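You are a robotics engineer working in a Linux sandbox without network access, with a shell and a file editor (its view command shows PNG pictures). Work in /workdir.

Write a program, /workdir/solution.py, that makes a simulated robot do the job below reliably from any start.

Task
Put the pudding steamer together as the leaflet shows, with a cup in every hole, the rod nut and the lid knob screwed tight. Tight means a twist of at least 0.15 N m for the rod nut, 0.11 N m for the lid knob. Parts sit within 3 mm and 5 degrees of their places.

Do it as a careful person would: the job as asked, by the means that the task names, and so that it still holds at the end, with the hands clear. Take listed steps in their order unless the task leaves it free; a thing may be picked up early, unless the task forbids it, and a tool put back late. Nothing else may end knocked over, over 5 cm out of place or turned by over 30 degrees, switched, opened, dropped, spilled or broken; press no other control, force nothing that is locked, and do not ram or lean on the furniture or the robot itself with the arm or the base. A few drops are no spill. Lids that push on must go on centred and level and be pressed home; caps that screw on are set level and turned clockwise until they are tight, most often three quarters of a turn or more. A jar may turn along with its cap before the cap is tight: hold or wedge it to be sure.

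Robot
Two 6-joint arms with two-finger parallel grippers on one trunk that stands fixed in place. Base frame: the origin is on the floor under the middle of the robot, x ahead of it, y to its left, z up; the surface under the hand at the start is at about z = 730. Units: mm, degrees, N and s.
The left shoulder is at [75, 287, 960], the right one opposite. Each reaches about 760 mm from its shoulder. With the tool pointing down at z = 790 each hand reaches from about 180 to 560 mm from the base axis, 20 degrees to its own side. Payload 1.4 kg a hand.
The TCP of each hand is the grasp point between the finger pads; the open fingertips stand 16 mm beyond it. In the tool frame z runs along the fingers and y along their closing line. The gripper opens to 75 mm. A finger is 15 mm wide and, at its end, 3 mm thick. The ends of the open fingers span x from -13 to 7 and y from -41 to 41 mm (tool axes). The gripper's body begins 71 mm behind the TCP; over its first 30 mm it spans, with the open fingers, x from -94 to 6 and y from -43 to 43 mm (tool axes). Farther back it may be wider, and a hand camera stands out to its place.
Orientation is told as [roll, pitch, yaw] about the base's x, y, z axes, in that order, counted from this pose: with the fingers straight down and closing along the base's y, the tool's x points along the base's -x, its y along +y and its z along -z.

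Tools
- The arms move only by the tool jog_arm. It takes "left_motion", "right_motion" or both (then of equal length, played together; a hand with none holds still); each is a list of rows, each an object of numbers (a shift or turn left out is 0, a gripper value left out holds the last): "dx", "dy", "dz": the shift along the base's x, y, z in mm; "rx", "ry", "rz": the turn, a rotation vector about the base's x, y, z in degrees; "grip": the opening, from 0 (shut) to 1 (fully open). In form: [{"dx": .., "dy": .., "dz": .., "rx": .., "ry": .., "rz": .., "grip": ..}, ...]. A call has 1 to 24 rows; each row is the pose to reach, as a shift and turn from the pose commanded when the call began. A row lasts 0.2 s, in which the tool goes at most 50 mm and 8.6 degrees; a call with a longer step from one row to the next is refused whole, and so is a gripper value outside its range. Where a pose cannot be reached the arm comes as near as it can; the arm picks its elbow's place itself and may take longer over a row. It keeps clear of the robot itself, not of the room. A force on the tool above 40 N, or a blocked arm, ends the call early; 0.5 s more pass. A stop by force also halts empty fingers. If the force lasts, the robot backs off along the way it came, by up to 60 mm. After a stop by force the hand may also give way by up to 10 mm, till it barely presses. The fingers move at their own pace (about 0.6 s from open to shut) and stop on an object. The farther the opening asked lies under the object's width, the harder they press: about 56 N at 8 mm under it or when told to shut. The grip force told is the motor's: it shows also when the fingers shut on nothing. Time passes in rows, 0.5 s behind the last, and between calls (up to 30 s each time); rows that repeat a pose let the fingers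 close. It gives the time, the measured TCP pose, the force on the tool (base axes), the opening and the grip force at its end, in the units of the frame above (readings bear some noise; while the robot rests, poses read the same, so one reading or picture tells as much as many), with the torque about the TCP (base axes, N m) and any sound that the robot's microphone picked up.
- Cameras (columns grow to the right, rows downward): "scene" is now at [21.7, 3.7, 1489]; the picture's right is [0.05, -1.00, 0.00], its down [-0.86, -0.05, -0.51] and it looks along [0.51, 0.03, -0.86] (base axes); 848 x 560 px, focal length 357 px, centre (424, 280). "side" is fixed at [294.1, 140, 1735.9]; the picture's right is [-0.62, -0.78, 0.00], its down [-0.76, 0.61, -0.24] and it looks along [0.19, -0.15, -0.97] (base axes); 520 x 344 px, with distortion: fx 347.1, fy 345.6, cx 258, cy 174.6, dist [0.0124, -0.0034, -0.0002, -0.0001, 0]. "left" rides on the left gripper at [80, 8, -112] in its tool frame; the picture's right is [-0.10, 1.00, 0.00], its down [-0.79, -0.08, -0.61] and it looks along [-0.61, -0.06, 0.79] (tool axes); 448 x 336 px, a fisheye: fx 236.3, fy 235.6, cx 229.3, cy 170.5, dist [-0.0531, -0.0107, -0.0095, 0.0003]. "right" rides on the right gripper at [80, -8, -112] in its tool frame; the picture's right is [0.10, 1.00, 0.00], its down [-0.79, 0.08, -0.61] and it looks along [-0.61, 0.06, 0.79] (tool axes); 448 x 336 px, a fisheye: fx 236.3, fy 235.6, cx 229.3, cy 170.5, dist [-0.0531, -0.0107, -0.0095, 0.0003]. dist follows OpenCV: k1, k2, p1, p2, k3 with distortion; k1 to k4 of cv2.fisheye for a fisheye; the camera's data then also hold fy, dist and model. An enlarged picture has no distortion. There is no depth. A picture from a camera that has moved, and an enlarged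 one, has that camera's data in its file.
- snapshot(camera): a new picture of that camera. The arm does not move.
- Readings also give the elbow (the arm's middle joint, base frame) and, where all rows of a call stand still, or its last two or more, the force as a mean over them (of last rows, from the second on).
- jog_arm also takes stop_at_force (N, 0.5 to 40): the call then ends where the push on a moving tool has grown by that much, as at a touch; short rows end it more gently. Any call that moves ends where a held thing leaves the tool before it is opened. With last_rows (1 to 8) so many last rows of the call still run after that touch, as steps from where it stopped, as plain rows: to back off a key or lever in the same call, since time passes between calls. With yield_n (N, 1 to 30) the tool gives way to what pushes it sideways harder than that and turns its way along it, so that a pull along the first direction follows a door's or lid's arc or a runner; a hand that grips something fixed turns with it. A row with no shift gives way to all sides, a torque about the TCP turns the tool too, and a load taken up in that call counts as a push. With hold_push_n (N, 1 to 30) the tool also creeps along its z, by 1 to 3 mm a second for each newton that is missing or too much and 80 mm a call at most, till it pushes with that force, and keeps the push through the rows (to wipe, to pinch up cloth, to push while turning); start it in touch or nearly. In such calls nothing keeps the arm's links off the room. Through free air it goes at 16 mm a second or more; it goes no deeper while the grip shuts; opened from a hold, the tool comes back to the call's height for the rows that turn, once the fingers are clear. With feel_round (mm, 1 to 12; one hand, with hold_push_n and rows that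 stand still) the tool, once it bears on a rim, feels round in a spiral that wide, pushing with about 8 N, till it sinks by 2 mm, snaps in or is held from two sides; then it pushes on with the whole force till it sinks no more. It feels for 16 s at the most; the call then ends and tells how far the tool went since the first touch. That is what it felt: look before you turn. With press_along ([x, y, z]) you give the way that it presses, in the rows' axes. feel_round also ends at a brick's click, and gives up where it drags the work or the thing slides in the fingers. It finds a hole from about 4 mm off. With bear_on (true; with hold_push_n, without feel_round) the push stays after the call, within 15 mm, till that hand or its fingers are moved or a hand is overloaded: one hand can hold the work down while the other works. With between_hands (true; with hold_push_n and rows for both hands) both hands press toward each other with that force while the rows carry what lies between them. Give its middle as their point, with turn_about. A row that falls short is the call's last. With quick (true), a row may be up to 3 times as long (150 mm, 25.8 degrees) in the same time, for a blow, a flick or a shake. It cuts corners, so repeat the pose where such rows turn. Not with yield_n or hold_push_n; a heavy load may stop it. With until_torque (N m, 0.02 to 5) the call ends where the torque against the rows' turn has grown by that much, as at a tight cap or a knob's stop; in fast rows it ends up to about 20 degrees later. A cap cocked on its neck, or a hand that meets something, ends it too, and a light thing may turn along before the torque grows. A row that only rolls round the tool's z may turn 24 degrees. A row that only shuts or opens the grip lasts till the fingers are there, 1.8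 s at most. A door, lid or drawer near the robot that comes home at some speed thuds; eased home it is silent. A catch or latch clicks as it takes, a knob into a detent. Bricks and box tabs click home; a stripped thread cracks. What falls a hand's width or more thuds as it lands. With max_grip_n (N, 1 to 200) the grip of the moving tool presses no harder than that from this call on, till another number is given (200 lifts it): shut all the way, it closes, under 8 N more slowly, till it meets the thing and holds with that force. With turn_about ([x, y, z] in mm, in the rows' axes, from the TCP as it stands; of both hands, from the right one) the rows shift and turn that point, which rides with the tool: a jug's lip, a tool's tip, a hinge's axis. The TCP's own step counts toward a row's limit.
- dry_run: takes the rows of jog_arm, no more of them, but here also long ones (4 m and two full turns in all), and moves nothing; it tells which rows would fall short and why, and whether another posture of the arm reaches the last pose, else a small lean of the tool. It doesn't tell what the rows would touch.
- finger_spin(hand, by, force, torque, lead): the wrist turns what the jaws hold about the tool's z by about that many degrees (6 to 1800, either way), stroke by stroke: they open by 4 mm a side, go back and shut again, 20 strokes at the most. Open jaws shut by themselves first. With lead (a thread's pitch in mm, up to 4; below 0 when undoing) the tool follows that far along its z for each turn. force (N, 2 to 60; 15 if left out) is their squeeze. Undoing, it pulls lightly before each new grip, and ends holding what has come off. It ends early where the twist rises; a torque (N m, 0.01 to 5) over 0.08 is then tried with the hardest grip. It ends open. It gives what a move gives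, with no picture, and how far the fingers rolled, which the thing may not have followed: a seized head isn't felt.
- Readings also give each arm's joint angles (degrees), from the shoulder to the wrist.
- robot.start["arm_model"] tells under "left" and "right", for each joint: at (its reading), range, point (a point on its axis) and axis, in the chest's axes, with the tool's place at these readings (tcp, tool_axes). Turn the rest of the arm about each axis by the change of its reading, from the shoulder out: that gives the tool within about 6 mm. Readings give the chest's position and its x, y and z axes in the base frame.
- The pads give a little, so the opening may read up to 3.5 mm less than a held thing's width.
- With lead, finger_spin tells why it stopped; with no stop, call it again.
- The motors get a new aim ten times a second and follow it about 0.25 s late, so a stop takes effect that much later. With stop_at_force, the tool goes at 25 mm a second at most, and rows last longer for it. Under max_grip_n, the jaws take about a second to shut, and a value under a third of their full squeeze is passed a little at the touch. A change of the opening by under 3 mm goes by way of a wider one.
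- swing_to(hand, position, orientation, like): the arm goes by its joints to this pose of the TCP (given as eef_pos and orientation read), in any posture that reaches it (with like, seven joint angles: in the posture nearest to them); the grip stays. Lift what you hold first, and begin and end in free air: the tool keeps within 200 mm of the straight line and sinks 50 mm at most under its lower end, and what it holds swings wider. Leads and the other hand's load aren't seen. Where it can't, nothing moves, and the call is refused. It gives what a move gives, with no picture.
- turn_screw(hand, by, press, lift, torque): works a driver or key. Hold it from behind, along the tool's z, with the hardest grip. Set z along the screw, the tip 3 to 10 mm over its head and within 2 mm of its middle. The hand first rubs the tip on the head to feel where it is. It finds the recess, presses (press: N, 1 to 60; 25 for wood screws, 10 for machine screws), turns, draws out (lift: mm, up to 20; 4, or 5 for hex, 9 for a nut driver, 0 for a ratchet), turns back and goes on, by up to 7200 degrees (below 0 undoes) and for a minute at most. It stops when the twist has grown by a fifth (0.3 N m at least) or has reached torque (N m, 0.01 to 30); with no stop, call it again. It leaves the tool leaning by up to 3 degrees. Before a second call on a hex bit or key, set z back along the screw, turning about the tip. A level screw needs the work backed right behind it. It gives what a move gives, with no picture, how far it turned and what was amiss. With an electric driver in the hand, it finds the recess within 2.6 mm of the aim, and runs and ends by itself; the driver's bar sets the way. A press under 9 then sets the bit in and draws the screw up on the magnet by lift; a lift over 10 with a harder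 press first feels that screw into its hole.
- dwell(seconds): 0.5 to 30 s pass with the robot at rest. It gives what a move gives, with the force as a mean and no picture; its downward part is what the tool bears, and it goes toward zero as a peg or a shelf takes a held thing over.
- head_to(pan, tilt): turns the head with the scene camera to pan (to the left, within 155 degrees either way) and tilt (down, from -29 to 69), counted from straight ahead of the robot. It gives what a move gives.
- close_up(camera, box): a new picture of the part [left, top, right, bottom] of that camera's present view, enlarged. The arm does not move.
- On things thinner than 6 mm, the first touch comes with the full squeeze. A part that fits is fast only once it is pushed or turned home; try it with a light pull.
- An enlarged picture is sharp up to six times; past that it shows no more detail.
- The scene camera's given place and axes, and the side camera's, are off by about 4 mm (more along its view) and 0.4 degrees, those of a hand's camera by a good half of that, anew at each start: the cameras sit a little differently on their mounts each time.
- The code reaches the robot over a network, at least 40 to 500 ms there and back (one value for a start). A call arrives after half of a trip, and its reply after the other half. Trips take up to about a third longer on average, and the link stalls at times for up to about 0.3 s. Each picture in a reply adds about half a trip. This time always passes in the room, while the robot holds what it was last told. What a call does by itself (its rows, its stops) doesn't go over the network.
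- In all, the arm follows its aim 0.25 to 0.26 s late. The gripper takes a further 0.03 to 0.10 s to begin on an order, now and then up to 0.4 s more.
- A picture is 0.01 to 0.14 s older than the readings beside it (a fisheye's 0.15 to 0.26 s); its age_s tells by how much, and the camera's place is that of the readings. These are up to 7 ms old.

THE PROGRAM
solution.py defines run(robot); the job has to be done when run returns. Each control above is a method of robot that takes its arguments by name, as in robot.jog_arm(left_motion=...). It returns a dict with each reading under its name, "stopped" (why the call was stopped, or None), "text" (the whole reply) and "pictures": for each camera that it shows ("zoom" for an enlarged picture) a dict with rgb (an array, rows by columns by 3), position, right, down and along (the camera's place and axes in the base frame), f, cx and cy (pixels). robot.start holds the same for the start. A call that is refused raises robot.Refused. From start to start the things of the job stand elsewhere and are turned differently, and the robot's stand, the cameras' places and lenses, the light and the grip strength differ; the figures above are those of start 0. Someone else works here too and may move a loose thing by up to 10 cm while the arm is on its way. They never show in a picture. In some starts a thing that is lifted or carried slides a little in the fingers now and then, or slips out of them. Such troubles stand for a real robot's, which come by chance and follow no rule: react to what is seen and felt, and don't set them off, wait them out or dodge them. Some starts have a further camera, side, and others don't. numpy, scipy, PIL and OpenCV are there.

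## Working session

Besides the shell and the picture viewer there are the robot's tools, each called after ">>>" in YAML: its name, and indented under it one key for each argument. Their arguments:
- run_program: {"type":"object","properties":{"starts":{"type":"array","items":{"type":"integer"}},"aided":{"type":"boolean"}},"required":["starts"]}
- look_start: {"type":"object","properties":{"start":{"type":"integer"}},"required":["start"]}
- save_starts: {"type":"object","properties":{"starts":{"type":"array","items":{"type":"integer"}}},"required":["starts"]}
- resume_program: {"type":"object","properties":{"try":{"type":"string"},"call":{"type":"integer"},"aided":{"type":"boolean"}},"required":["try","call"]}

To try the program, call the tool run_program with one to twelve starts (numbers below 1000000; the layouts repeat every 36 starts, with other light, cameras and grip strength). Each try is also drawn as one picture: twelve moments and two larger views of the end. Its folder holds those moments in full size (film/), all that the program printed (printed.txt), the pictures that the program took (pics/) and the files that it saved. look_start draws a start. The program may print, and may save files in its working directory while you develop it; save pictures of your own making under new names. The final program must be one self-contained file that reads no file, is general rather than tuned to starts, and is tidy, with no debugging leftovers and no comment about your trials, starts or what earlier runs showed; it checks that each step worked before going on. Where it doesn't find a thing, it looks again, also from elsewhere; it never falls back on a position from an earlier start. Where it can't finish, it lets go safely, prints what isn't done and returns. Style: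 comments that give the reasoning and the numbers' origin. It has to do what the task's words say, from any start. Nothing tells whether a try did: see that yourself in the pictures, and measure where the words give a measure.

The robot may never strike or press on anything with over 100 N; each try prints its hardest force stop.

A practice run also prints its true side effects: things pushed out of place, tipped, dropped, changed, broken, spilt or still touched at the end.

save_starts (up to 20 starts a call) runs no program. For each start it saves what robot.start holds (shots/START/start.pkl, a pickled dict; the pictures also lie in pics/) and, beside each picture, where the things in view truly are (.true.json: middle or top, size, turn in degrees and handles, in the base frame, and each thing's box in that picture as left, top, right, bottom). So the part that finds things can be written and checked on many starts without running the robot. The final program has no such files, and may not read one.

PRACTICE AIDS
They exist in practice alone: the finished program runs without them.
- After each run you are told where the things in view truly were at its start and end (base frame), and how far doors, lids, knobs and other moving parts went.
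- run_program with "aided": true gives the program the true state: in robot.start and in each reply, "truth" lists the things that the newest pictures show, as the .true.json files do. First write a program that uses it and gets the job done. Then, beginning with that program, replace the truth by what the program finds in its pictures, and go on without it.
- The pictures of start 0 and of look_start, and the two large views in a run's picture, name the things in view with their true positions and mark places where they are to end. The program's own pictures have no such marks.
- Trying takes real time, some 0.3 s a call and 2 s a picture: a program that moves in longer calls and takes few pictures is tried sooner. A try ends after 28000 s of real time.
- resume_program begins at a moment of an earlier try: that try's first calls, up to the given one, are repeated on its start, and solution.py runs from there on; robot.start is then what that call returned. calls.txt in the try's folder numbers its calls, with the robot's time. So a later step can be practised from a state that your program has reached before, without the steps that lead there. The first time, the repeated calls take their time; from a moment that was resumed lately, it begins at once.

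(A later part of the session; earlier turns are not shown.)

```bash
cd /workdir; cat src/s7_hands.py; cat dev/lib.py dev/aid.py dev/sv.py dev/refit.py dev/mont.py dev/off.py
```

```text
# ======================================================================================
# Picking parts up and putting them down, with a look before each touch and one after it.
# ======================================================================================

PINCH = np.array([1.0, 0.0, 9.0])  # the middle of the pads' ends, in the tool's axes; they reach 8 mm deeper

# Where each part is pinched: the height on its axis, its width there, and the squeeze in N. The fingertips
# stay 1 to 2 mm above the plate under the flat tier's hub, the dome under the lid's stud, and the plate
# round a cup that sits in its hole.
GRASPS = {"footed tier": (76, 8, 200), "cup": (31, 50, 15), "tube": (27, 16, 20), "flat tier": (12, 16, 200),
          "nut": (12, 24.5, 25), "lid": (96.5, 6, 200), "knob": (18, 32, 25)}
TRAVEL_HEIGHT = TABLE + 175  # the TCP is then over 40 mm above the rod and the lid's stud


class Hands:
    def __init__(self, link, scene):
        self.link, self.scene = link, scene
        self.arms = [Arm(link, name) for name in ("left", "right")]

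    # ---- looking ----

    def pictures(self, arm, focus=None):
        """A picture of the hand's camera and, if points are given, an enlarged one that holds them."""
        pictures = [Picture(self.link.snapshot(arm.name))]
        if focus is not None:
            pixels = pictures[0].project(carry(inverse(arm.pose() @ arm.mount), focus))
            pixels = pixels[pictures[0].inside(pixels, -40)]
            if len(pixels):
                half = np.clip(np.ptp(pixels, axis=0).max() / 2 + 12, 38, 130)
                middle = np.clip((pixels.min(0) + pixels.max(0)) / 2, half, [447 - half, 335 - half])
                pictures.append(Picture(self.link.close_up(arm.name, np.r_[middle - half, middle + half])))
        return pictures

    def find_fingers(self, arm):
        """Measure where the camera sits from the fingers' outline: its given place is off by 2 to 4 mm."""
        tips = carry(arm.pose(), [[5, -50, 16], [5, 50, 16], [5, 0, -25]])
        camera, fingers = Body(arm.mount), Body(np.eye(4), shape=Gripper(arm.opening()))
        fit = Fit(self.pictures(arm, tips), camera, [fingers], [Freedom([camera], [3, 3, 3, 0.25, 0.25, 0.25])])
        fit.search().refine()
        self.note("fingers", fit, arm)
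        if fit.support(fingers) > 0.5:
            arm.mount = fit.pose_of(camera)
        return fit.support(fingers) > 0.5

    def locate(self, arm, pictures, freedoms=()):
        """Fit the camera to all known parts, and move those that have a freedom to where they are seen."""
        tool, before, slopes = arm.expect()
        camera = Body(tool @ arm.mount)
        screens = [Body(tool, shape=Gripper(arm.opening()))]
        if arm.held:
            screens.append(Body(tool @ arm.held.pose, arm.held.name))
        parts = self.scene.resting()
        root = np.linalg.cholesky(before)
        fit = Fit(pictures, camera, parts, [Freedom([camera] + screens, root, tool[:3, 3]), *freedoms], screens,
                  [Freedom([part], part.doubt, part.middle()) for part in parts]).search().refine()
        self.note("locate", fit, arm)
        if sum(fit.count(part) for part in parts if fit.support(part) > 0.5) >= 40:
            arm.learn(slopes, before, root @ fit.state[:6], root @ fit.spread[:6, :6] @ root.T)
            for part in parts:
                part.pose = fit.pose_of(part, minor=False)
        return fit

    def inspect_held(self, arm, pictures, doubt=(2, 0.7, 2, 1.5, 3, 1.5)):
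        """Fit the pose of the held part in the tool's axes. Returns how well it was seen."""
        freedom = Freedom([arm.held], doubt, PINCH)
        fit = Fit(pictures, Body(arm.mount), [arm.held], [freedom], [Body(np.eye(4), shape=Gripper(arm.opening()))])
        fit.search().refine()
        self.note("held", fit, arm)
        if fit.support(arm.held) > 0.4:
            arm.held.pose = fit.pose_of(arm.held)
        return fit.support(arm.held)

    def note(self, what, fit, arm):
        pass

    # ---- planning ----

    def clearance(self, tool, opening, rises=(0, 12, 30), spare=()):
        """The least distance of the gripper from the table and the parts on its way down to this pose."""
        points = np.concatenate([carry(tool, Gripper(opening).points()) + rise * UP for rise in rises])
        return self.scene.distance(points, spare)

    @staticmethod
    def grasp(frame, name, yaw, pitch):
        """The tool's pose on a part; yaw and pitch are those it will have once the part stands upright."""
        axes = swing(UP, frame[:3, 2]) @ tool_axes(yaw, pitch)
        return pose(axes, carry(frame, GRASPS[name][0] * UP) - axes @ PINCH)

    @staticmethod
    def opening_for(name):
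        return min(GRASPS[name][1] + 16, 66)

    def deliveries(self, arm, name, hold, place, rise, yaws=None):
        """Poses of a part, upright at the place, that the arm can bring it to; each with its cost."""
        found = []
        outward = heading(place - arm.shoulder)
        tool_yaw = heading(inverse(hold)[:3, 1]) - 90  # of the tool, when the part's own yaw is zero
        for yaw in outward - tool_yaw + np.arange(-90, 91, 15) if yaws is None else yaws:
            seat = pose(rz(yaw), place)
            tool, aside = seat @ inverse(hold), abs(wrap(yaw + tool_yaw - outward))
            if aside < 100 and arm.reaches(tool, shifted(tool, (rise + 15) * UP)):
                room = self.clearance(tool, GRASPS[name][1] + 6, (5, 15, 30))
                if room > 0:
                    found.append((aside / 30 + 2 * max(0, 5 - room), yaw))
        return sorted(found)

    def plan(self, part, place, rise, yaws=None, pitches=range(10, 46, 5), arms=None):
        """The best arm and grasp to take a part to a place: (cost, arm, yaw, pitch), or None."""
        options = []
        for arm, pitch, aside in itertools.product(arms or self.arms, pitches, range(-90, 91, 15)):
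            yaw = heading(part.place() - arm.shoulder) + aside
            cost = abs(pitch - 12) / 8 + abs(aside) / 30 + length((part.place() - arm.shoulder)[:2]) / 200
            options.append((cost, arm, yaw, pitch))
        best = None
        for cost, arm, yaw, pitch in sorted(options, key=lambda option: option[0]):
            if best and cost > best[0]:
                break
            tool = self.grasp(part.pose, part.name, yaw, pitch)
            if not arm.reaches(tool, shifted(tool, 45 * UP), margin=3):
                continue
            room = self.clearance(tool, self.opening_for(part.name), spare=[part])
            ends = self.deliveries(arm, part.name, inverse(tool) @ part.pose, place, rise, yaws) if room > 0 else []
            if ends:
                cost += 2 * max(0, 5 - room) + ends[0][0]
                if not best or cost < best[0]:
                    best = (cost, arm, yaw, pitch)
        return best

    # ---- moving ----

    def lifted(self, arm, tool, height):
        """The pose raised to this height, and drawn in toward the shoulder if it is out of reach there."""
        inward = unit((arm.shoulder - tool[:3, 3]) * [1, 1, 0])
        for draw in range(0, 120, 10):
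            raised = shifted(tool, max(0, height - tool[2, 3]) * UP + draw * inward)
            if arm.reaches(raised, margin=1):
                return raised
        return tool

    def travel(self, arm, goal, grip=None):
        """Go up, across and down to the goal, so that the hand and what it holds pass over everything."""
        start = arm.pose()
        hang = GRASPS[arm.held.name][0] + 15 if arm.held else 25
        height = max(self.scene.highest(start[:3, 3], goal[:3, 3], arm.held.shape.radius + 60 if arm.held else 110) + hang + 20,
                     min(start[2, 3], goal[2, 3]))
        first, last = self.lifted(arm, start, height), self.lifted(arm, goal, height)
        rising = arm.postures(arm.straight(start, first))
        falling = arm.postures(arm.straight(goal, last))[::-1]
        across = []
        for share in np.linspace(0, 1, 9)[1:-1]:
            joints = rising[-1] + share * (falling[0] - rising[-1])
            raised = arm.joints_for(self.lifted(arm, arm.true_pose(joints), height))
            across.append(joints if raised is None else raised)
        arm.follow(rising + across + falling + arm.postures([goal]), 30.0 if arm.held else 45.0, grip)

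    def park(self, arm):
        """To the arm's own side, clear of the board and of the head's view."""
        goal = pose(DOWN, [230, 430 * arm.side, 1000])
        if length(arm.pose()[:3, 3] - goal[:3, 3]) > 30:
            self.travel(arm, goal)

    def make_way(self, arm):
        for other in self.arms:
            if other is not arm:
                self.park(other)

    # ---- picking and placing ----

    def pick(self, part, arm, yaw, pitch):
        height, width, squeeze = GRASPS[part.name]
        opening = self.opening_for(part.name)
        outline = carry(part.pose, part.shape.edges[::3, PLACE])
        above = max(outline[:, 2].max(), part.place(part.shape.height)[2]) - part.place(height)[2] + 16
        self.make_way(arm)
        self.travel(arm, shifted(self.grasp(part.pose, part.name, yaw, pitch), (above + 12) * UP), opening)
        fit = self.locate(arm, self.pictures(arm, outline), [Freedom([part], [2, 2, 0, 0, 0, 1])])
        if fit.support(part) < 0.4:
            raise Trouble(f"the {part.name} is not where it was seen")
        tool = self.grasp(part.pose, part.name, yaw, pitch)
        arm.land(shifted(tool, above * UP), point=PINCH)
        arm.slide(tool, 8.0)
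        self.locate(arm, self.pictures(arm, outline), [Freedom([part], [1, 1, 0, 0, 0, 1])])
        tool = self.grasp(part.pose, part.name, yaw, pitch)
        self.log("at grasp", step_between(tool, arm.pose()))
        arm.grip(0, squeeze)
        self.log("gripped", arm.opening(), arm.reading("gripper_force"), step_between(tool, arm.pose()))
        if abs(arm.opening() - width) > 4.5:
            raise Trouble(f"the fingers closed to {arm.opening():.0f} mm on the {part.name}")
        hold = inverse(arm.pose()) @ part.pose
        arm.held = Body(shifted(hold, [0, -carry(hold, height * UP)[1], 0]), part.name)  # the fingers centre it
        self.scene.lift(part)
        arm.slide(shifted(tool, 35 * UP), 8.0)
        before = arm.held.pose
        seen = self.inspect_held(arm, self.pictures(arm, carry(arm.pose() @ arm.held.pose, part.shape.edges[::3, PLACE])))
        self.log("lifted", arm.opening(), seen, step_between(before, arm.held.pose), "sag", step_between(shifted(tool, 35 * UP), arm.pose()))

    def log(self, *words):
        pass


# loads the sections of the solution into this namespace
import glob as _g, pickle, time, sys, os
for _f in sorted(_g.glob('/workdir/src/s[0-9]*.py')):
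    exec(compile(open(_f).read(),_f,'exec'))
np.set_printoptions(precision=2,suppress=True,linewidth=170)
from PIL import Image
NAMES={'steamer pan':'pan','footed tier':'footed tier','spacer tube':'tube','flat tier':'flat tier','pudding cup':'cup','domed lid':'lid','rod nut':'nut','lid knob':'knob','steamer board':'board'}
def load(f): return pickle.load(open(f,'rb'))
def truth_parts(truth):
    out=[]
    for t in truth:
        n=NAMES.get(t['name'])
        if not n: continue
        c=np.array(t['centre'],float); z=t['foot_top_z'][0]
        if n=='board': b=Body(pose(rz(t['yaw']+90),[c[0],c[1],742]),n)
        else: b=Body(pose(rz(t['yaw']+(90 if 'tier' in n else 0)),[c[0],c[1],z]),n)
        b.tilt=t['tilt']; b.centre=c; out.append(b)
    return out
def overlay(fit,k=0,sc=1.0,crop=None,r=1.0):
    v=fit.views[k]; im=cv2.resize(v['picture'].rgb,None,fx=sc,fy=sc,interpolation=cv2.INTER_CUBIC)
    met=v.get('met',np.ones(len(v['pixels']),bool))
    for (u,w),m in zip(v['pixels'],met):
        cv2.circle(im,(int((u+.5)*sc*16-8),int((w+.5)*sc*16-8)),int(16*r),(0,255,0) if m else (255,0,0),-1,cv2.LINE_AA,4)
    if crop is not None:
        u,w=((v['pixels'].min(0)+v['pixels'].max(0))/2*sc).astype(int); im=np.array(Image.fromarray(im).crop((u-crop//2,w-crop//2,u+crop//2,w+crop//2)))
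    return im
def sheet(ims,cols,out='/tmp/m.png',labels=None):
    w=max(i.shape[1] for i in ims);h=max(i.shape[0] for i in ims); W=np.zeros((h*(-(-len(ims)//cols)),w*cols,3),np.uint8)
    for k,i in enumerate(ims):
        W[k//cols*h:k//cols*h+i.shape[0],k%cols*w:k%cols*w+i.shape[1]]=i
        if labels: cv2.putText(W,str(labels[k]),(k%cols*w+3,k//cols*h+13),cv2.FONT_HERSHEY_SIMPLEX,.45,(255,255,0),1,cv2.LINE_AA)
    Image.fromarray(W).save(out)
def section(pic,cam,frame,rmax,z0,z1,sc=10):
    """resample a picture on the axial plane of a part that faces the camera"""
    loc=carry(inverse(frame),cam[:3,3]); e=toward(heading(loc)+90)
    r,z=np.meshgrid(np.arange(-rmax,rmax,1/sc),np.arange(z1,z0,-1/sc))
    im=sample(pic.rgb,pic.project(carry(inverse(cam)@frame,r[...,None]*e+z[...,None]*UP)))
    return im
from lib import *
import lib
def fmt(w):
    if isinstance(w,np.ndarray): return '['+' '.join('%.1f'%x for x in w.ravel())+']'
    if isinstance(w,(float,np.floating)): return '%.2f'%w
    return str(w)
LOG=open('log.txt','w'); TEXT=open('texts.txt','w'); N=[0]; CALLS=[0]; STATE={}
def log(self,*words): LOG.write(f'{CALLS[0]:4d} '+' '.join(map(fmt,words))+'\n'); LOG.flush()
def note(self,what,fit,arm=None):
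    N[0]+=1; name=f'{N[0]:03d}_{what}'
    log(self,name,arm.name if arm else '',*(['cam',step_between(fit.camera.pose,fit.pose_of(fit.camera))] if what!='held' else []),*[f'{(p.name or "g")[:4]}:{fit.count(p)}:{fit.support(p):.2f}' for p in fit.parts if fit.count(p)>8])
    ims=[overlay(fit,k,448/v['picture'].height,r=.9) for k,v in enumerate(fit.views)]
    if ims: Image.fromarray(np.hstack(ims)).save(name+'.jpg',quality=88)
    pickle.dump(dict(what=what,pics=[p.raw for p in fit.pictures],major=fit.major,cam=fit.camera.pose,camfit=fit.pose_of(fit.camera),parts=[(p.name,p.pose,fit.pose_of(p),p.doubt) for p in fit.parts],screens=[(p.name,p.pose,getattr(p.shape,'half',0)) for p in fit.screens],
        freedoms=[([([fit.camera]+fit.parts+fit.screens).index(b) for b in f.bodies if b in [fit.camera]+fit.parts+fit.screens],f.basis,f.pivot) for f in fit.freedoms],truth=STATE.get('truth')),open(name+'.pkl','wb'))
Hands.log=log; Hands.note=note
_pi=Picture.__init__
def pi(self,d): _pi(self,d); self.raw=d
Picture.__init__=pi
_call=Link.call
def call(self,control,**k):
    r=_call(self,control,**k); CALLS[0]+=1
    if r.get('truth'): STATE['truth']=r['truth']; STATE.setdefault('all',{}).update({t['name']:t for t in r['truth']})
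    if r.get('stopped') or 'sound' in r.get('text','').lower() or 'hear' in r.get('text','').lower(): log(None,'!!',control,r.get('stopped'),[l for l in r['text'].split('\n') if 'sound' in l.lower() or 'hear' in l.lower()])
    if control=='jog_arm': TEXT.write(f'--- {CALLS[0]} '+' | '.join(l for l in r['text'].split('\n') if not l.startswith(('left_','right_','chest','head','clock')))+'\n'); TEXT.flush()
    return r
Link.call=call
def truth(*names): return [(t['name'],t['centre'],t['yaw'],t['tilt'],t['foot_top_z']) for t in STATE['truth'] if NAMES.get(t['name']) in names]
def aided_start(robot):
    L=Link(robot); S=Scene(L); S.board=Body(pose(place=[515,-20,742]),'board'); H=Hands(L,S)
    for a in H.arms: H.park(a)
    L.call('head_to',pan=0,tilt=55); L.snapshot('scene'); ps=truth_parts(STATE['truth'])
    S.parts=[p for p in ps if p.name!='board']; pan=S.named('pan')[0]
    bs=[p for p in ps if p.name=='board']; S.board=bs[0] if bs else Body(pose(place=pan.place()-[75,0,0]),'board')
    for a in H.arms:
        H.make_way(a); H.find_fingers(a); c=S.board.place()
        for d,yaw,pitch in (([-120,150,170],0,5),([-60,40,160],-25,25),([-120,60,130],35,20)):
            P=c+np.array(d)*[1,a.side,1]; H.travel(a,pose(tool_axes(heading(P-a.shoulder)+yaw*a.side,pitch),P)); H.locate(a,H.pictures(a))
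    return L,S,H
def save(H,S,**k): pickle.dump((S.parts,S.board,S.lifted,[{k:v for k,v in a.__dict__.items() if k!='link'} for a in H.arms],CALLS[0],k),open('state.pkl','wb'))
def restore(robot,folder):
    st=load(f'/workdir/runs/{folder}/state.pkl')
    if len(st)==4: st=(st[0],st[1],[],st[2],st[3],{})
    L=Link(robot); S=Scene(L); H=Hands.__new__(Hands); H.link,H.scene,H.arms=L,S,[]
    for d in st[3]:
        a=Arm.__new__(Arm); a.__dict__.update(d); a.link=L; H.arms.append(a)
        if 'target' not in d: a.target=a.joints(); a.way=np.zeros(6)
    S.parts,S.board,S.lifted=st[:3]; CALLS[0]=st[4]
    for p in S.parts+[S.board]+[a.held for a in H.arms if a.held]: p.shape=SHAPES[p.name]; p.on=getattr(p,'on',None)
    return L,S,H,st[5]
def head(H,S,name,z=55):
    for a in H.arms: H.park(a)
    p=Picture(H.link.snapshot('scene')); u,v=p.project(carry(inverse(p.pose),S.named('pan')[0].place(z))); d=H.link.close_up('scene',[u-70,v-46,u+70,v+46]); pickle.dump(dict(d,truth=STATE['truth']),open(f'head_{name}.pkl','wb')); Image.fromarray(d['rgb']).save(f'head_{name}.png')
def rest(name,lean,head,xy,ground):
    sh=SHAPES[name]; R=rz(head)@ry(lean); a=np.radians(lean); low=(sh.outline[:,1]*np.cos(a)-sh.outline[:,0]*np.sin(a)).min(); m=R@(UP*sh.height/2)
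    return pose(R,[xy[0]-m[0],xy[1]-m[1],ground-low])

MOVES=[]
_send=Arm.send
def send(self,aims,grip=None,**k):
    r=_send(self,aims,grip,**k); MOVES.append(dict(call=CALLS[0],arm=self.name,aim=self.aim,read=self.read(),target=self.target,way=self.way,F=np.array(self.reading('force')),T=np.array(self.reading('torque')),w=self.opening(),by=sys._getframe(2).f_code.co_name,held=self.held and self.held.name)); pickle.dump(MOVES,open('moves.pkl','wb')); return r
Arm.send=send
from lib import *
import glob
def score(found,truth):
    T=[p for p in truth_parts(truth) if p.name!='board']; rows=[]
    for t in T:
        c=[f for f in found if f.name==t.name and length((f.middle()-t.centre)[:2])<25]
        rows.append((t,c[0] if c else None))
    off=np.median([f.middle()-t.centre for t,f in rows if f],axis=0)*[1,1,0]; out=[]
    for t,f in rows:
        if not f: out.append(f'MISSING {t.name}{t.centre}'); continue
        e=f.middle()-t.centre-off; l=lean_of(f.pose); l=min(l,180-l) if t.name=='tube' else l
        if length(e[:2])>2 or abs(e[2])>2 or abs(l-t.tilt)>3 or t.tilt>2: out.append(f'{t.name}{e} lean {l:.0f}/{t.tilt}')
    out+=[f'FALSE {f.name}{f.middle()}' for f in found if f not in [r[1] for r in rows]]
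    return off,np.sqrt(np.mean([length((f.middle()-t.centre-off)[:2])**2 for t,f in rows if f])),out
def run(k,verbose=False,cal=True):
    d=load(glob.glob(f'/workdir/runs/*_start{k}/survey.pkl')[0]); w=Picture(d['wide']); m=Picture(dict(d['mosaic'],rgb=d['mosaic']['rgb']*(130/d['mosaic']['rgb'].mean()))); cam=Body(w.pose); S=Scene(None); b=S.board=find_board(w,cam); t0=time.time()
    f=Fit([m],cam,[b],[Freedom([b],[3,3,0,0,0,.5])]+[Freedom([cam],[0,0,5,.4,.4,0])]*cal).search().refine(); b.pose,cam.pose=f.pose_of(b),f.pose_of(cam)
    V=Survey(S,m,cam,[]); best=[]
    def log(p,*a):
        if len(a)==1: best.append(f'{p.name[:3]}{a[0]:.2f}')
        if verbose: print('   '*len(a),p.name,p.middle(),round(lean_of(p.pose)),np.array(a))
    V.log=log
    found=V.search([n for n,c in STOCK.items() for _ in range(c)]); off,rms,out=score(found,d['truth'])
    print(k,f'{time.time()-t0:.0f}s',off[:2],f'rms {rms:.1f}',' '.join(best)); print('      ','; '.join(out))
    f=Fit([m],cam,found+[b],[Freedom([cam],[1e-3,0,0,0,0,0])]).refine((2,)); m.rgb=np.uint8(m.rgb.clip(0,255)); return overlay(f,0,1,r=1.3)
if __name__=='__main__':
    for k in sys.argv[1:]: im=run(k,len(sys.argv)==2)
    Image.fromarray(im).save('/tmp/m.png')
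from lib import *
def bodies(d):
    cam=Body(d['cam']); parts=[Body(p[1],p[0]) for p in d['parts']]
    for b,p in zip(parts,d['parts']): b.doubt=p[3]
    scr=[Body(p[1],p[0]) if p[0] else Body(p[1],shape=Gripper(2*p[2])) for p in d['screens']]
    al=[cam]+parts+scr; fr=[Freedom([al[i] for i in idx],basis,pivot) for idx,basis,pivot in d['freedoms']]
    return [Picture(p) for p in d['pics']],cam,parts,scr,fr
def tr(d,name): return [p for p in truth_parts(d['truth']) if p.name==name][0]
import sys
from PIL import Image, ImageDraw
def mont(files,cols,scale=1.0,out='/tmp/m.png',crop=None):
    ims=[Image.open(f).convert('RGB') for f in files]
    if crop: ims=[i.crop(crop) for i in ims]
    w=int(max(i.width for i in ims)*scale);h=int(max(i.height for i in ims)*scale)
    W=Image.new('RGB',(cols*w,-(-len(ims)//cols)*h))
    for k,(i,f) in enumerate(zip(ims,files)):
        i=i.resize((int(i.width*scale),int(i.height*scale)),Image.LANCZOS); ImageDraw.Draw(i).text((3,3),f.split('/')[-1][:-4],fill=(255,255,0))
        W.paste(i,((k%cols)*w,(k//cols)*h))
    W.save(out)
if __name__=='__main__': mont(sys.argv[3:],int(sys.argv[1]),float(sys.argv[2]))
from lib import *
class FakeRobot:
    class Refused(Exception): pass
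    def __init__(s,k): s.start=load(f'/workdir/shots/{k}/start.pkl')
def offline(k=0):
    L=Link(FakeRobot(k)); S=Scene(L); H=Hands(L,S); return L,S,H
```

```bash
cd /workdir; cat solution.py; echo ------; cat runs/027_start10/solution.py
```

```text
import sys; sys.path.insert(0,'/workdir/dev')
from aid import *
def run(robot):
    L=Link(robot); S=Scene(L); S.board=Body(pose(place=[515,-20,742]),'board'); H=Hands(L,S)
    for a in H.arms: H.park(a)
    L.call('head_to',pan=0,tilt=55); w=Picture(L.snapshot('scene')); cam=Body(w.pose); b=find_board(w,cam); tr=STATE['truth']
    pts=np.concatenate([level_grid(shifted(b.pose,z*UP),-260,200,380,20.).reshape(-1,3) for z in (-12,80)])
    m=mosaic(L,w,cam,pts); d=dict(m.raw,rgb=np.uint8(np.clip(m.raw['rgb']+.5,0,255)))
    pickle.dump(dict(wide=w.raw,mosaic=d,truth=tr),open('survey.pkl','wb')); Image.fromarray(d['rgb']).save('mosaic.jpg',quality=90)
------
import sys; sys.path.insert(0,'/workdir/dev')
from aid import *
def run(robot):
    L,S,H,k=restore(robot,'025_start10'); yaw=k['yaw']; arm=H.arms[1]
    pan,foot,tube,flat,nut,lid,knob=(S.named(n)[0] for n in ('pan','footed tier','tube','flat tier','nut','lid','knob'))
    out=heading(lid.place()-arm.shoulder)
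    goal=lambda h,a=0,d=(0,0): pose(rz(yaw+a),lid.place(98)+[*d,h])@inverse(arm.held.pose)
    def T(n): t=[x for x in STATE['truth'] if NAMES.get(x['name'])==n][0]; return np.r_[t['centre'][:2],t['foot_top_z'][0]]
    def state(t): log(H,t,'at',(arm.pose()@arm.held.pose)[:3,3]-lid.place(98),'true',T('knob')-T('lid')-[0,0,98],'lid',T('lid'),'pan',T('pan'),'F',np.array(arm.reading('force')),arm.opening()); return (T('knob')-T('lid'))[2]-98
    bias=np.array([.5,1.])
    d=np.array([3.5,-3.]); arm.land(goal(3,0,bias+d),.5,3,arm.held.place()); state('above'); arm.slide(goal(-2,0,bias+d),4.,press=2); state('touch')
    for e in ((3.5,0),(3.5,3.5),(2,3.5),(2,0),(2,-3.5),(.5,-3.5),(.5,0),(.5,3.5),(-1,3.5),(-1,0),(-1,-3.5)):
        arm.follow(arm.postures([goal(-3,0,bias+p) for p in np.linspace(d,e,5)[1:]]),press=2); d=np.array(e)
        if state(f'sweep {e}')<-2.5: break
    arm.slide(goal(-6,0,bias),3.,press=3)
    if state('in')>-3.5: return
    arm.follow(arm.postures([goal(-6,-a,bias) for a in np.linspace(0,120,15)]),press=3); state('turned')
    knob.pose=pose(place=lid.place(92)); knob.on=lid; arm.held=None; S.lifted.remove(knob)
    def state(t): log(H,t,'miss',arm.miss(),'F',np.array(arm.reading('force')),'Tz',arm.reading('torque')[2],arm.opening(),[(x[0][:5],x[2],x[4][0]) for x in truth('knob','lid','pan')])
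    goal=lambda a,h=0: shifted(H.grasp(knob.pose,'knob',out+a,15),h*UP)
    def seen(s):
        pics=H.pictures(arm,carry(knob.pose,knob.shape.edges[::3,PLACE])); f=H.locate(arm,pics,S.play()+[Freedom([knob],[0,0,1,0,0,0])])
        log(H,'seen',s,lid.place(),'gap',knob.place()[2]-lid.place(87)[2],T('lid'),T('knob')); return f.support(knob)
    for s in range(16):
        arm.grip(45); arm.follow(arm.postures([goal(a,3) for a in np.linspace(-70,70,15)]+[goal(70)]))
        if seen(s)<.3: return
        if (T('knob')-T('lid'))[2]<88.5: break
        arm.slide(goal(70),grip=0,max_grip_n=20); arm.grip(0,20)
        arm.follow(arm.postures([goal(a) for a in np.linspace(70,-70,15)]),press=3); state('turned'); knob.pose=shifted(knob.pose,-.3*UP)
    save(H,S); log(H,'saved')
    for P in (15,15,15,15,15,15):
        arm.slide(goal(70),grip=0,max_grip_n=200); arm.grip(0,200); arm.slide(goal(70),press=P); state('press'); n=0
        for a in np.arange(58,-71,-14):
            arm.follow(arm.postures([goal(a)]),press=P); state(f'a{a}'); n+=arm.reading('torque')[2]>.13
            if n>3: break
        arm.follow(arm.postures([goal(a)])); arm.grip(45); arm.follow(arm.postures([goal(b,3) for b in np.linspace(a,70,15)]+[goal(70)])); seen(0)
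        if n>3: break
    head(H,S,'knob')
```

```bash
cd /workdir; for r in 012 013 017 018 020 021; do echo "=== $r"; tail -n +3 runs/${r}_start10/solution.py; done
```

```text
=== 012
def put(H,S,arm,part,place_fn,group,hover,entry,yaws=None,tol=1.0,press=6):
    ends=H.deliveries(arm,part.name,arm.held.pose,place_fn(),hover,yaws); yaw=ends[0][1]; log(H,'deliver',part.name,yaw,ends[0][0])
    goal=lambda h: pose(rz(yaw),place_fn()+h*UP)@inverse(arm.held.pose)
    focus=lambda h: np.r_[carry(pose(rz(yaw),place_fn()+h*UP),part.shape.edges[::3,PLACE]),carry(pose(rz(yaw),place_fn()+(entry-10)*UP),part.shape.edges[::3,PLACE]),[place_fn()+entry*UP]]
    H.travel(arm,goal(hover+12)); arm.land(goal(hover),3,2)
    for h in (hover,entry+4):
        if h!=hover: log(H,'land',arm.land(goal(h),tol,5,arm.held.place()),arm.sag)
        pics=H.pictures(arm,focus(h)); b=arm.held.pose; H.inspect_held(arm,pics); log(H,'held moved',step_between(b,arm.held.pose)); b=group[-1].pose; H.locate(arm,pics,group); log(H,'stack moved',step_between(b,group[-1].pose),'off',step_between(pose(rz(yaw),place_fn()+h*UP),arm.pose()@arm.held.pose))
    log(H,'land',arm.land(goal(entry+4),tol,5,arm.held.place()))
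    arm.follow(arm.come_down(goal(entry+4))+arm.postures(arm.straight(goal(entry+4),goal(-press))),6.)
    log(H,'down',step_between(pose(rz(yaw),place_fn()),arm.pose()@arm.held.pose),np.array(arm.reading('force')))
    pics=H.pictures(arm,focus(0)); H.inspect_held(arm,pics); H.locate(arm,pics,group); log(H,'seen down',step_between(pose(rz(yaw),place_fn()),arm.pose()@arm.held.pose),truth(part.name))
    part.pose=arm.pose()@arm.held.pose; return yaw
def release(H,S,arm,part,group):
    arm.grip(GRASPS[part.name][1]+6); arm.held=None; S.lifted.remove(part); arm.slide(shifted(arm.pose(),40*UP),8.)
    part.pose=pose(rz(heading(part.pose[:3,0])),part.place()); part.doubt=np.array([1.5,1.5,1.5,1,1,2]); b=part.pose
    H.locate(arm,H.pictures(arm,carry(part.pose,part.shape.edges[::3,PLACE])),group+[part],1.); log(H,'released',step_between(b,part.pose),part.place()-group[0].place(),truth(part.name,'pan')); part.doubt=KNOWN
def head(H,S,name):
    for a in H.arms: H.park(a)
    p=Picture(H.link.snapshot('scene')); u,v=p.project(carry(inverse(p.pose),S.named('pan')[0].place(55))); d=H.link.close_up('scene',[u-70,v-46,u+70,v+46]); pickle.dump(dict(d,truth=STATE['truth']),open(f'head_{name}.pkl','wb')); Image.fromarray(d['rgb']).save(f'head_{name}.png')
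def run(robot):
    L,S,H=aided_start(robot)
    pan,foot,tube,flat,nut,lid,knob=(S.named(n)[0] for n in ('pan','footed tier','tube','flat tier','nut','lid','knob')); cups=sorted(S.named('cup'),key=lambda c:c.place()[1]); stack=[pan]
    def step(part,fn,hover,entry,yaws=None,**k):
        c,arm,yaw,pitch=H.plan(part,fn(),hover,yaws); log(H,'=====',part.name,c,arm.name,yaw,pitch)
        H.pick(part,arm,yaw,pitch); put(H,S,arm,part,fn,stack,hover,entry,yaws,**k); release(H,S,arm,part,stack); stack.append(part)
    step(foot,lambda:pan.place(2),55,20); head(H,S,'foot')
    for h in sorted(HOLES,key=lambda h:-carry(foot.pose,[*h,0])[0]): step(cups.pop(0),lambda:carry(foot.pose,[*h,25.7-19.5]),45,20,tol=2)
    head(H,S,'cups')
    step(tube,lambda:foot.place(25.7),85,68); head(H,S,'tube')
    step(flat,lambda:foot.place(65.7),50,28,heading(foot.pose[:3,0])+np.array([0,120,240])); head(H,S,'flat')
    for h in sorted(HOLES,key=lambda h:-carry(flat.pose,[*h,0])[0]): step(cups.pop(0),lambda:carry(flat.pose,[*h,2.2-19.5]),55,20,tol=2)
    head(H,S,'cups2')
    pickle.dump((S.parts,S.board,[{k:v for k,v in a.__dict__.items() if k!='link'} for a in H.arms],CALLS[0]),open('state.pkl','wb'))
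=== 013
def look(H,arm,part,doubt):
    part.doubt=np.array(doubt,float); f=H.locate(arm,H.pictures(arm,carry(part.pose,part.shape.edges[::3,PLACE])),[part],2); part.doubt=KNOWN
    log(H,'look',part.middle(),lean_of(part.pose),heading(part.pose[:3,2]),truth(part.name))
def setdown(H,S,arm,part,frame,after):
    tool=frame@inverse(arm.held.pose); log(H,'setdown',H.clearance(tool,35),arm.joints_for(tool))
    H.travel(arm,shifted(tool,25*UP)); arm.land(shifted(tool,10*UP),2,2); arm.slide(shifted(tool,-2*UP),5.); log(H,'down',step_between(tool,arm.pose()))
    part.pose=after; arm.grip(H.opening_for(part.name)); arm.held=None; S.lifted.remove(part); arm.slide(shifted(tool,45*UP),8.)
def run(robot):
    L,S,H,_=restore(robot,'012_start10'); arm=H.arms[1]
    pan,foot,tube,flat,nut,lid,knob=(S.named(n)[0] for n in ('pan','footed tier','tube','flat tier','nut','lid','knob'))
    tube.pose=shifted(foot.pose,25.7*UP)
    nut.pose=rest('nut',90,180,(217,-326),730)
    H.travel(arm,pose(tool_axes(0,0),[235,-326,800]),45); look(H,arm,nut,[2,2,.3,.3,.3,15]); look(H,arm,nut,[1,1,.3,.3,.3,3])
    h=heading(nut.pose[:3,2]); H.pick(nut,arm,h+180,-90)
    fr=rest('nut',90,180,(450,-310),742); spin=lambda fr:min((fr@pose(rz(a)) for a in np.arange(0,360,.5)),key=lambda f:abs((f@inverse(arm.held.pose))[2,1])+(f@inverse(arm.held.pose))[2,2])
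    setdown(H,S,arm,nut,spin(fr),fr); look(H,arm,nut,[2,2,.3,.3,.3,5])
    h=heading(nut.pose[:3,2]); H.pick(nut,arm,h+180,-90+42)
    setdown(H,S,arm,nut,spin(rest('nut',20,180,(320,-300),742)),rest('nut',0,0,(323,-300),742))
    H.travel(arm,pose(tool_axes(0,10),[320,-300,800])); look(H,arm,nut,[4,4,.3,.3,.3,0])
    head(H,S,'x'); save(H,S)
=== 017
def run(robot):
    L,S,H,_=restore(robot,'013_start10'); arm=H.arms[1]; arm.aim=arm.read()
    pan,foot,tube,flat,nut,lid,knob=(S.named(n)[0] for n in ('pan','footed tier','tube','flat tier','nut','lid','knob'))
    stack=[p for p in S.parts if length((p.place()-pan.place())[:2])<60]
    foot.pose=pose(rz(-14),[485.3,-122.6,744.4]); tube.pose=shifted(foot.pose,25.7*UP); flat.pose=pose(rz(-10),foot.place(65.7)); pan.pose=pose(rz(90),[488,-122,742])
    for c in stack:
        if c.name=='cup':
            t=flat if c.place()[2]>770 else foot; c.pose=pose(place=min((carry(t.pose,[*h,(2.2 if t is flat else 25.7)-19.8]) for h in HOLES),key=lambda p:length(p-c.place())))
    H.pick(nut,arm,0,12); out=heading(foot.place()-arm.shoulder); ty=heading(inverse(arm.held.pose)[:3,1])-90; yaw=out+70-ty
    goal=lambda h,a=0: pose(rz(yaw+a),foot.place(93.4)+h*UP)@inverse(arm.held.pose)
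    focus=lambda h: np.r_[carry(pose(place=foot.place(93.4+h)),nut.shape.edges[::3,PLACE]),carry(pose(place=foot.place(70)),nut.shape.edges[::3,PLACE])]
    def look(h):
        pics=H.pictures(arm,focus(h)); b=arm.held.pose; H.inspect_held(arm,pics); log(H,'held moved',step_between(b,arm.held.pose)); b=foot.pose; H.locate(arm,pics,stack); log(H,'stack moved',step_between(b,foot.pose),'at',(arm.pose()@arm.held.pose)[:3,3]-foot.place(93.4),truth('nut','flat tier'))
    def state(t): log(H,t,'nut',(arm.pose()@arm.held.pose)[:3,3]-foot.place(93.4),'miss',arm.miss(),'F',np.array(arm.reading('force')),'T',np.array(arm.reading('torque'))*100,arm.opening())
    H.travel(arm,goal(25)); arm.land(goal(12),2,3); look(12)
    for a in (-35,-70,-105,-140,-105,-70,-35,0): arm.slide(goal(12,a)); state(f'air{a}')
    log(H,'land',arm.land(goal(3),.7,8,arm.held.place())); look(3); log(H,'land',arm.land(goal(3),.7,8,arm.held.place())); state('above')
    for h in (-2,-6): arm.slide(goal(h),4.); state(f'h{h}')
    for p in (3,6,10,15,3): arm.slide(goal(-4),press=p); state(f'press{p}')
    for a in (-35,-70,-105,-140): arm.slide(goal(-4,a),press=3); state(f'a{a}')
    look(0); arm.grip(0,200)
    for d in ((0,0,-30),(8,0,-30),(-8,0,-30),(0,8,-30),(0,-8,-30),(0,0,-45),(0,0,-10)): arm.slide(shifted(goal(-4,-140),d)); state(str(d))
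    arm.slide(goal(-4,-140)); look(0); save(H,S,yaw=yaw)
=== 018
def run(robot):
    L,S,H,k=restore(robot,'017_start10'); arm=H.arms[1]
    pan,foot,tube,flat,nut,lid,knob=(S.named(n)[0] for n in ('pan','footed tier','tube','flat tier','nut','lid','knob'))
    foot.on=pan; tube.on=flat.on=nut.on=foot
    foot.pose=pose(rz(-16),[485.5,-122,744.4]); tube.pose=shifted(foot.pose,25.7*UP); flat.pose=pose(rz(-12),foot.place(65.7)); pan.pose=pose(rz(90),[488,-121.4,742])
    for c in S.named('cup'):
        t=c.on=flat if c.place()[2]>770 else foot; c.pose=pose(place=min((carry(t.pose,[*h,(2.2 if t is flat else 25.7)-19.8]) for h in HOLES),key=lambda p:length(p-c.place())))
    nut.pose=pose(place=foot.place(89.7)); out=heading(foot.place()-arm.shoulder)
    goal=lambda a,h=0: shifted(H.grasp(nut.pose,'nut',out+a,12),h*UP)
    def state(t): log(H,t,'miss',arm.miss(),'F',np.array(arm.reading('force')),'T',np.array(arm.reading('torque'))*100,arm.opening(),'yaw',heading(arm.pose()[:3,1])-90-out)
    arm.slide(goal(-70),press=2); arm.held=None; S.lifted=[]
    for s in range(22):
        arm.grip(37); arm.follow(arm.postures([goal(a,3) for a in np.linspace(-70,70,15)]+[goal(70)]))
        pics=H.pictures(arm,carry(nut.pose,nut.shape.edges[::3,PLACE])*1.0); f=H.locate(arm,pics,S.play()+[Freedom([nut],[0,0,1,0,0,0])])
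        log(H,'seen',s,foot.place()-pan.place(),heading(foot.pose[:3,0]),heading(flat.pose[:3,0]),'gap',nut.place()[2]-flat.place(16)[2],truth('nut','flat tier'))
        if nut.place()[2]-flat.place(16)[2]<1.2: save(H,S); log(H,'saved'); break
        arm.slide(goal(70),grip=0,max_grip_n=15); arm.grip(0,15); state('grip')
        arm.follow(arm.postures([goal(a) for a in np.linspace(70,-70,15)]),press=4); state('turned'); nut.pose=shifted(nut.pose,-.45*UP)
=== 020
def run(robot):
    L,S,H,k=restore(robot,'018_start10'); arm=H.arms[1]
    pan,foot,tube,flat,nut,lid,knob=(S.named(n)[0] for n in ('pan','footed tier','tube','flat tier','nut','lid','knob'))
    out=heading(foot.place()-arm.shoulder)
    goal=lambda a,h=0: shifted(H.grasp(nut.pose,'nut',out+a,12),h*UP)
    def state(t): log(H,t,'miss',arm.miss(),'F',np.array(arm.reading('force')),'Tz',arm.reading('torque')[2],arm.opening(),arm.reading('gripper_force'),[(x[0][:3],x[2]) for x in truth('nut','flat tier','footed tier','pan')])
    def seen(s):
        pics=H.pictures(arm,carry(nut.pose,nut.shape.edges[::3,PLACE])*1.0); f=H.locate(arm,pics,S.play(2)+[Freedom([nut],[0,0,1,0,0,0])])
        log(H,'seen',s,foot.place()-pan.place(),heading(foot.pose[:3,0]),heading(flat.pose[:3,0]),'gap',nut.place()[2]-flat.place(16)[2],truth('nut'))
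    for s,(P,last) in enumerate(((10,-70),(20,10),(28,10),(34,10))):
        arm.slide(goal(70,1),grip=0,max_grip_n=200); arm.grip(0,200); state('grip')
        arm.slide(goal(70,1),press=P); state('press')
        for a in np.arange(60,last-1,-10):
            try: why=arm.follow(arm.postures([goal(a,1)]),press=P)
            except Trouble as e: log(H,'trouble',e); break
            state(f'a{a:.0f}')
            if abs(arm.reading('torque')[2])>0.5: break
        if s==2: Image.fromarray(L.close_up('right',[150,120,310,280])['rgb']).save('z.png')
        a=wrap(heading(arm.pose()[:3,1])-90-out)
        arm.follow(arm.postures([goal(a,1)])); state('relaxed')
        arm.grip(37); arm.follow(arm.postures([goal(b,3) for b in np.linspace(a,70,15)]+[goal(70)])); seen(s)
    save(H,S)
=== 021
def run(robot):
    L,S,H,k=restore(robot,'020_start10'); arm=H.arms[1]
    pan,foot,tube,flat,nut,lid,knob=(S.named(n)[0] for n in ('pan','footed tier','tube','flat tier','nut','lid','knob'))
    foot.pose=pose(rz(74+90),[487,-124,744.4]); tube.pose=shifted(foot.pose,25.7*UP); flat.pose=pose(rz(72+90),foot.place(65.7)); nut.pose=pose(place=flat.place(16)); pan.pose=pose(rz(87),[488,-122,742])
    for t,cs in ((flat,[c for c in S.named('cup') if c.place()[2]>770]),(foot,[c for c in S.named('cup') if c.place()[2]<770])):
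        for c,h in zip(cs,HOLES): c.on=t; c.pose=pose(place=carry(t.pose,[*h,(2.2 if t is flat else 25.7)-19.8]))
    def state(t): log(H,t,'miss',arm.miss(),'F',np.array(arm.reading('force')),'Tz',arm.reading('torque')[2],arm.opening(),truth('lid','knob','pan'))
    # centre the stack
    out=heading(foot.place()-arm.shoulder); g=lambda p:H.grasp(pose(place=p),'nut',out,12)
    arm.slide(shifted(g(nut.place()),25*UP))
    ring_=carry(pan.pose,pan.shape.edges[::3,PLACE])
    H.locate(arm,H.pictures(arm,ring_),S.play(2)); log(H,'off',foot.place()-pan.place(),truth('pan','footed tier','nut'))
    arm.land(shifted(g(nut.place()),12*UP),1); arm.slide(g(nut.place()),8.); arm.grip(0,25)
    H.locate(arm,H.pictures(arm,ring_),S.play(1)); log(H,'off',foot.place()-pan.place(),truth('pan','footed tier','nut'))
    hold=inverse(arm.pose())@nut.pose; tool=pose(place=pan.place(84.1))@inverse(hold)
    log(H,'land',arm.land(shifted(tool,4*UP),.6,6,hold[:3,3],5)); arm.slide(shifted(tool,-1*UP),4.); arm.slide(tool); arm.grip(36); arm.slide(shifted(tool,30*UP),8.)
    d=pan.place(2.4)-foot.place()
    for p in S.load_of(foot): p.pose=shifted(p.pose,d)
    H.locate(arm,H.pictures(arm,ring_),S.play(1)); log(H,'off',foot.place()-pan.place(),truth('pan','footed tier','nut'))
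    # lid
    fn=lambda:pan.place(38); c,arm,yaw,pitch=H.plan(lid,fn(),75); log(H,'plan',c,arm.name,yaw,pitch)
    H.pick(lid,arm,yaw,pitch); yaw=H.deliveries(arm,'lid',arm.held.pose,fn(),75)[0][1]
    goal=lambda h: pose(rz(yaw),fn()+h*UP)@inverse(arm.held.pose)
    def look(h):
        pics=H.pictures(arm); b=arm.held.pose; H.inspect_held(arm,pics); log(H,'held moved',step_between(b,arm.held.pose)); H.locate(arm,pics,S.play()); now=arm.pose()@arm.held.pose; log(H,'at',now[:3,3]-fn(),lean_of(now),truth('lid','pan'))
    H.travel(arm,goal(85)); arm.land(goal(75),3,2); look(75); arm.land(goal(50),1.5,3,arm.held.place()); look(50); arm.land(goal(14),1,3,arm.held.place()); look(14); arm.land(goal(12),1,3,arm.held.place())
    for h in (3,0,-3): arm.slide(goal(h),5.); state(f'h{h}')
    arm.slide(goal(0),press=4); state('press'); look(0); arm.slide(goal(0)); arm.grip(20); lid.pose=pose(rz(yaw),fn()); arm.held=None; S.lifted.remove(lid); lid.on=pan; arm.slide(shifted(arm.pose(),40*UP),8.)
    H.locate(arm,H.pictures(arm),S.play()); log(H,'lid',lid.place()-pan.place(),truth('lid','pan')); head(H,S,'lid'); save(H,S)
```

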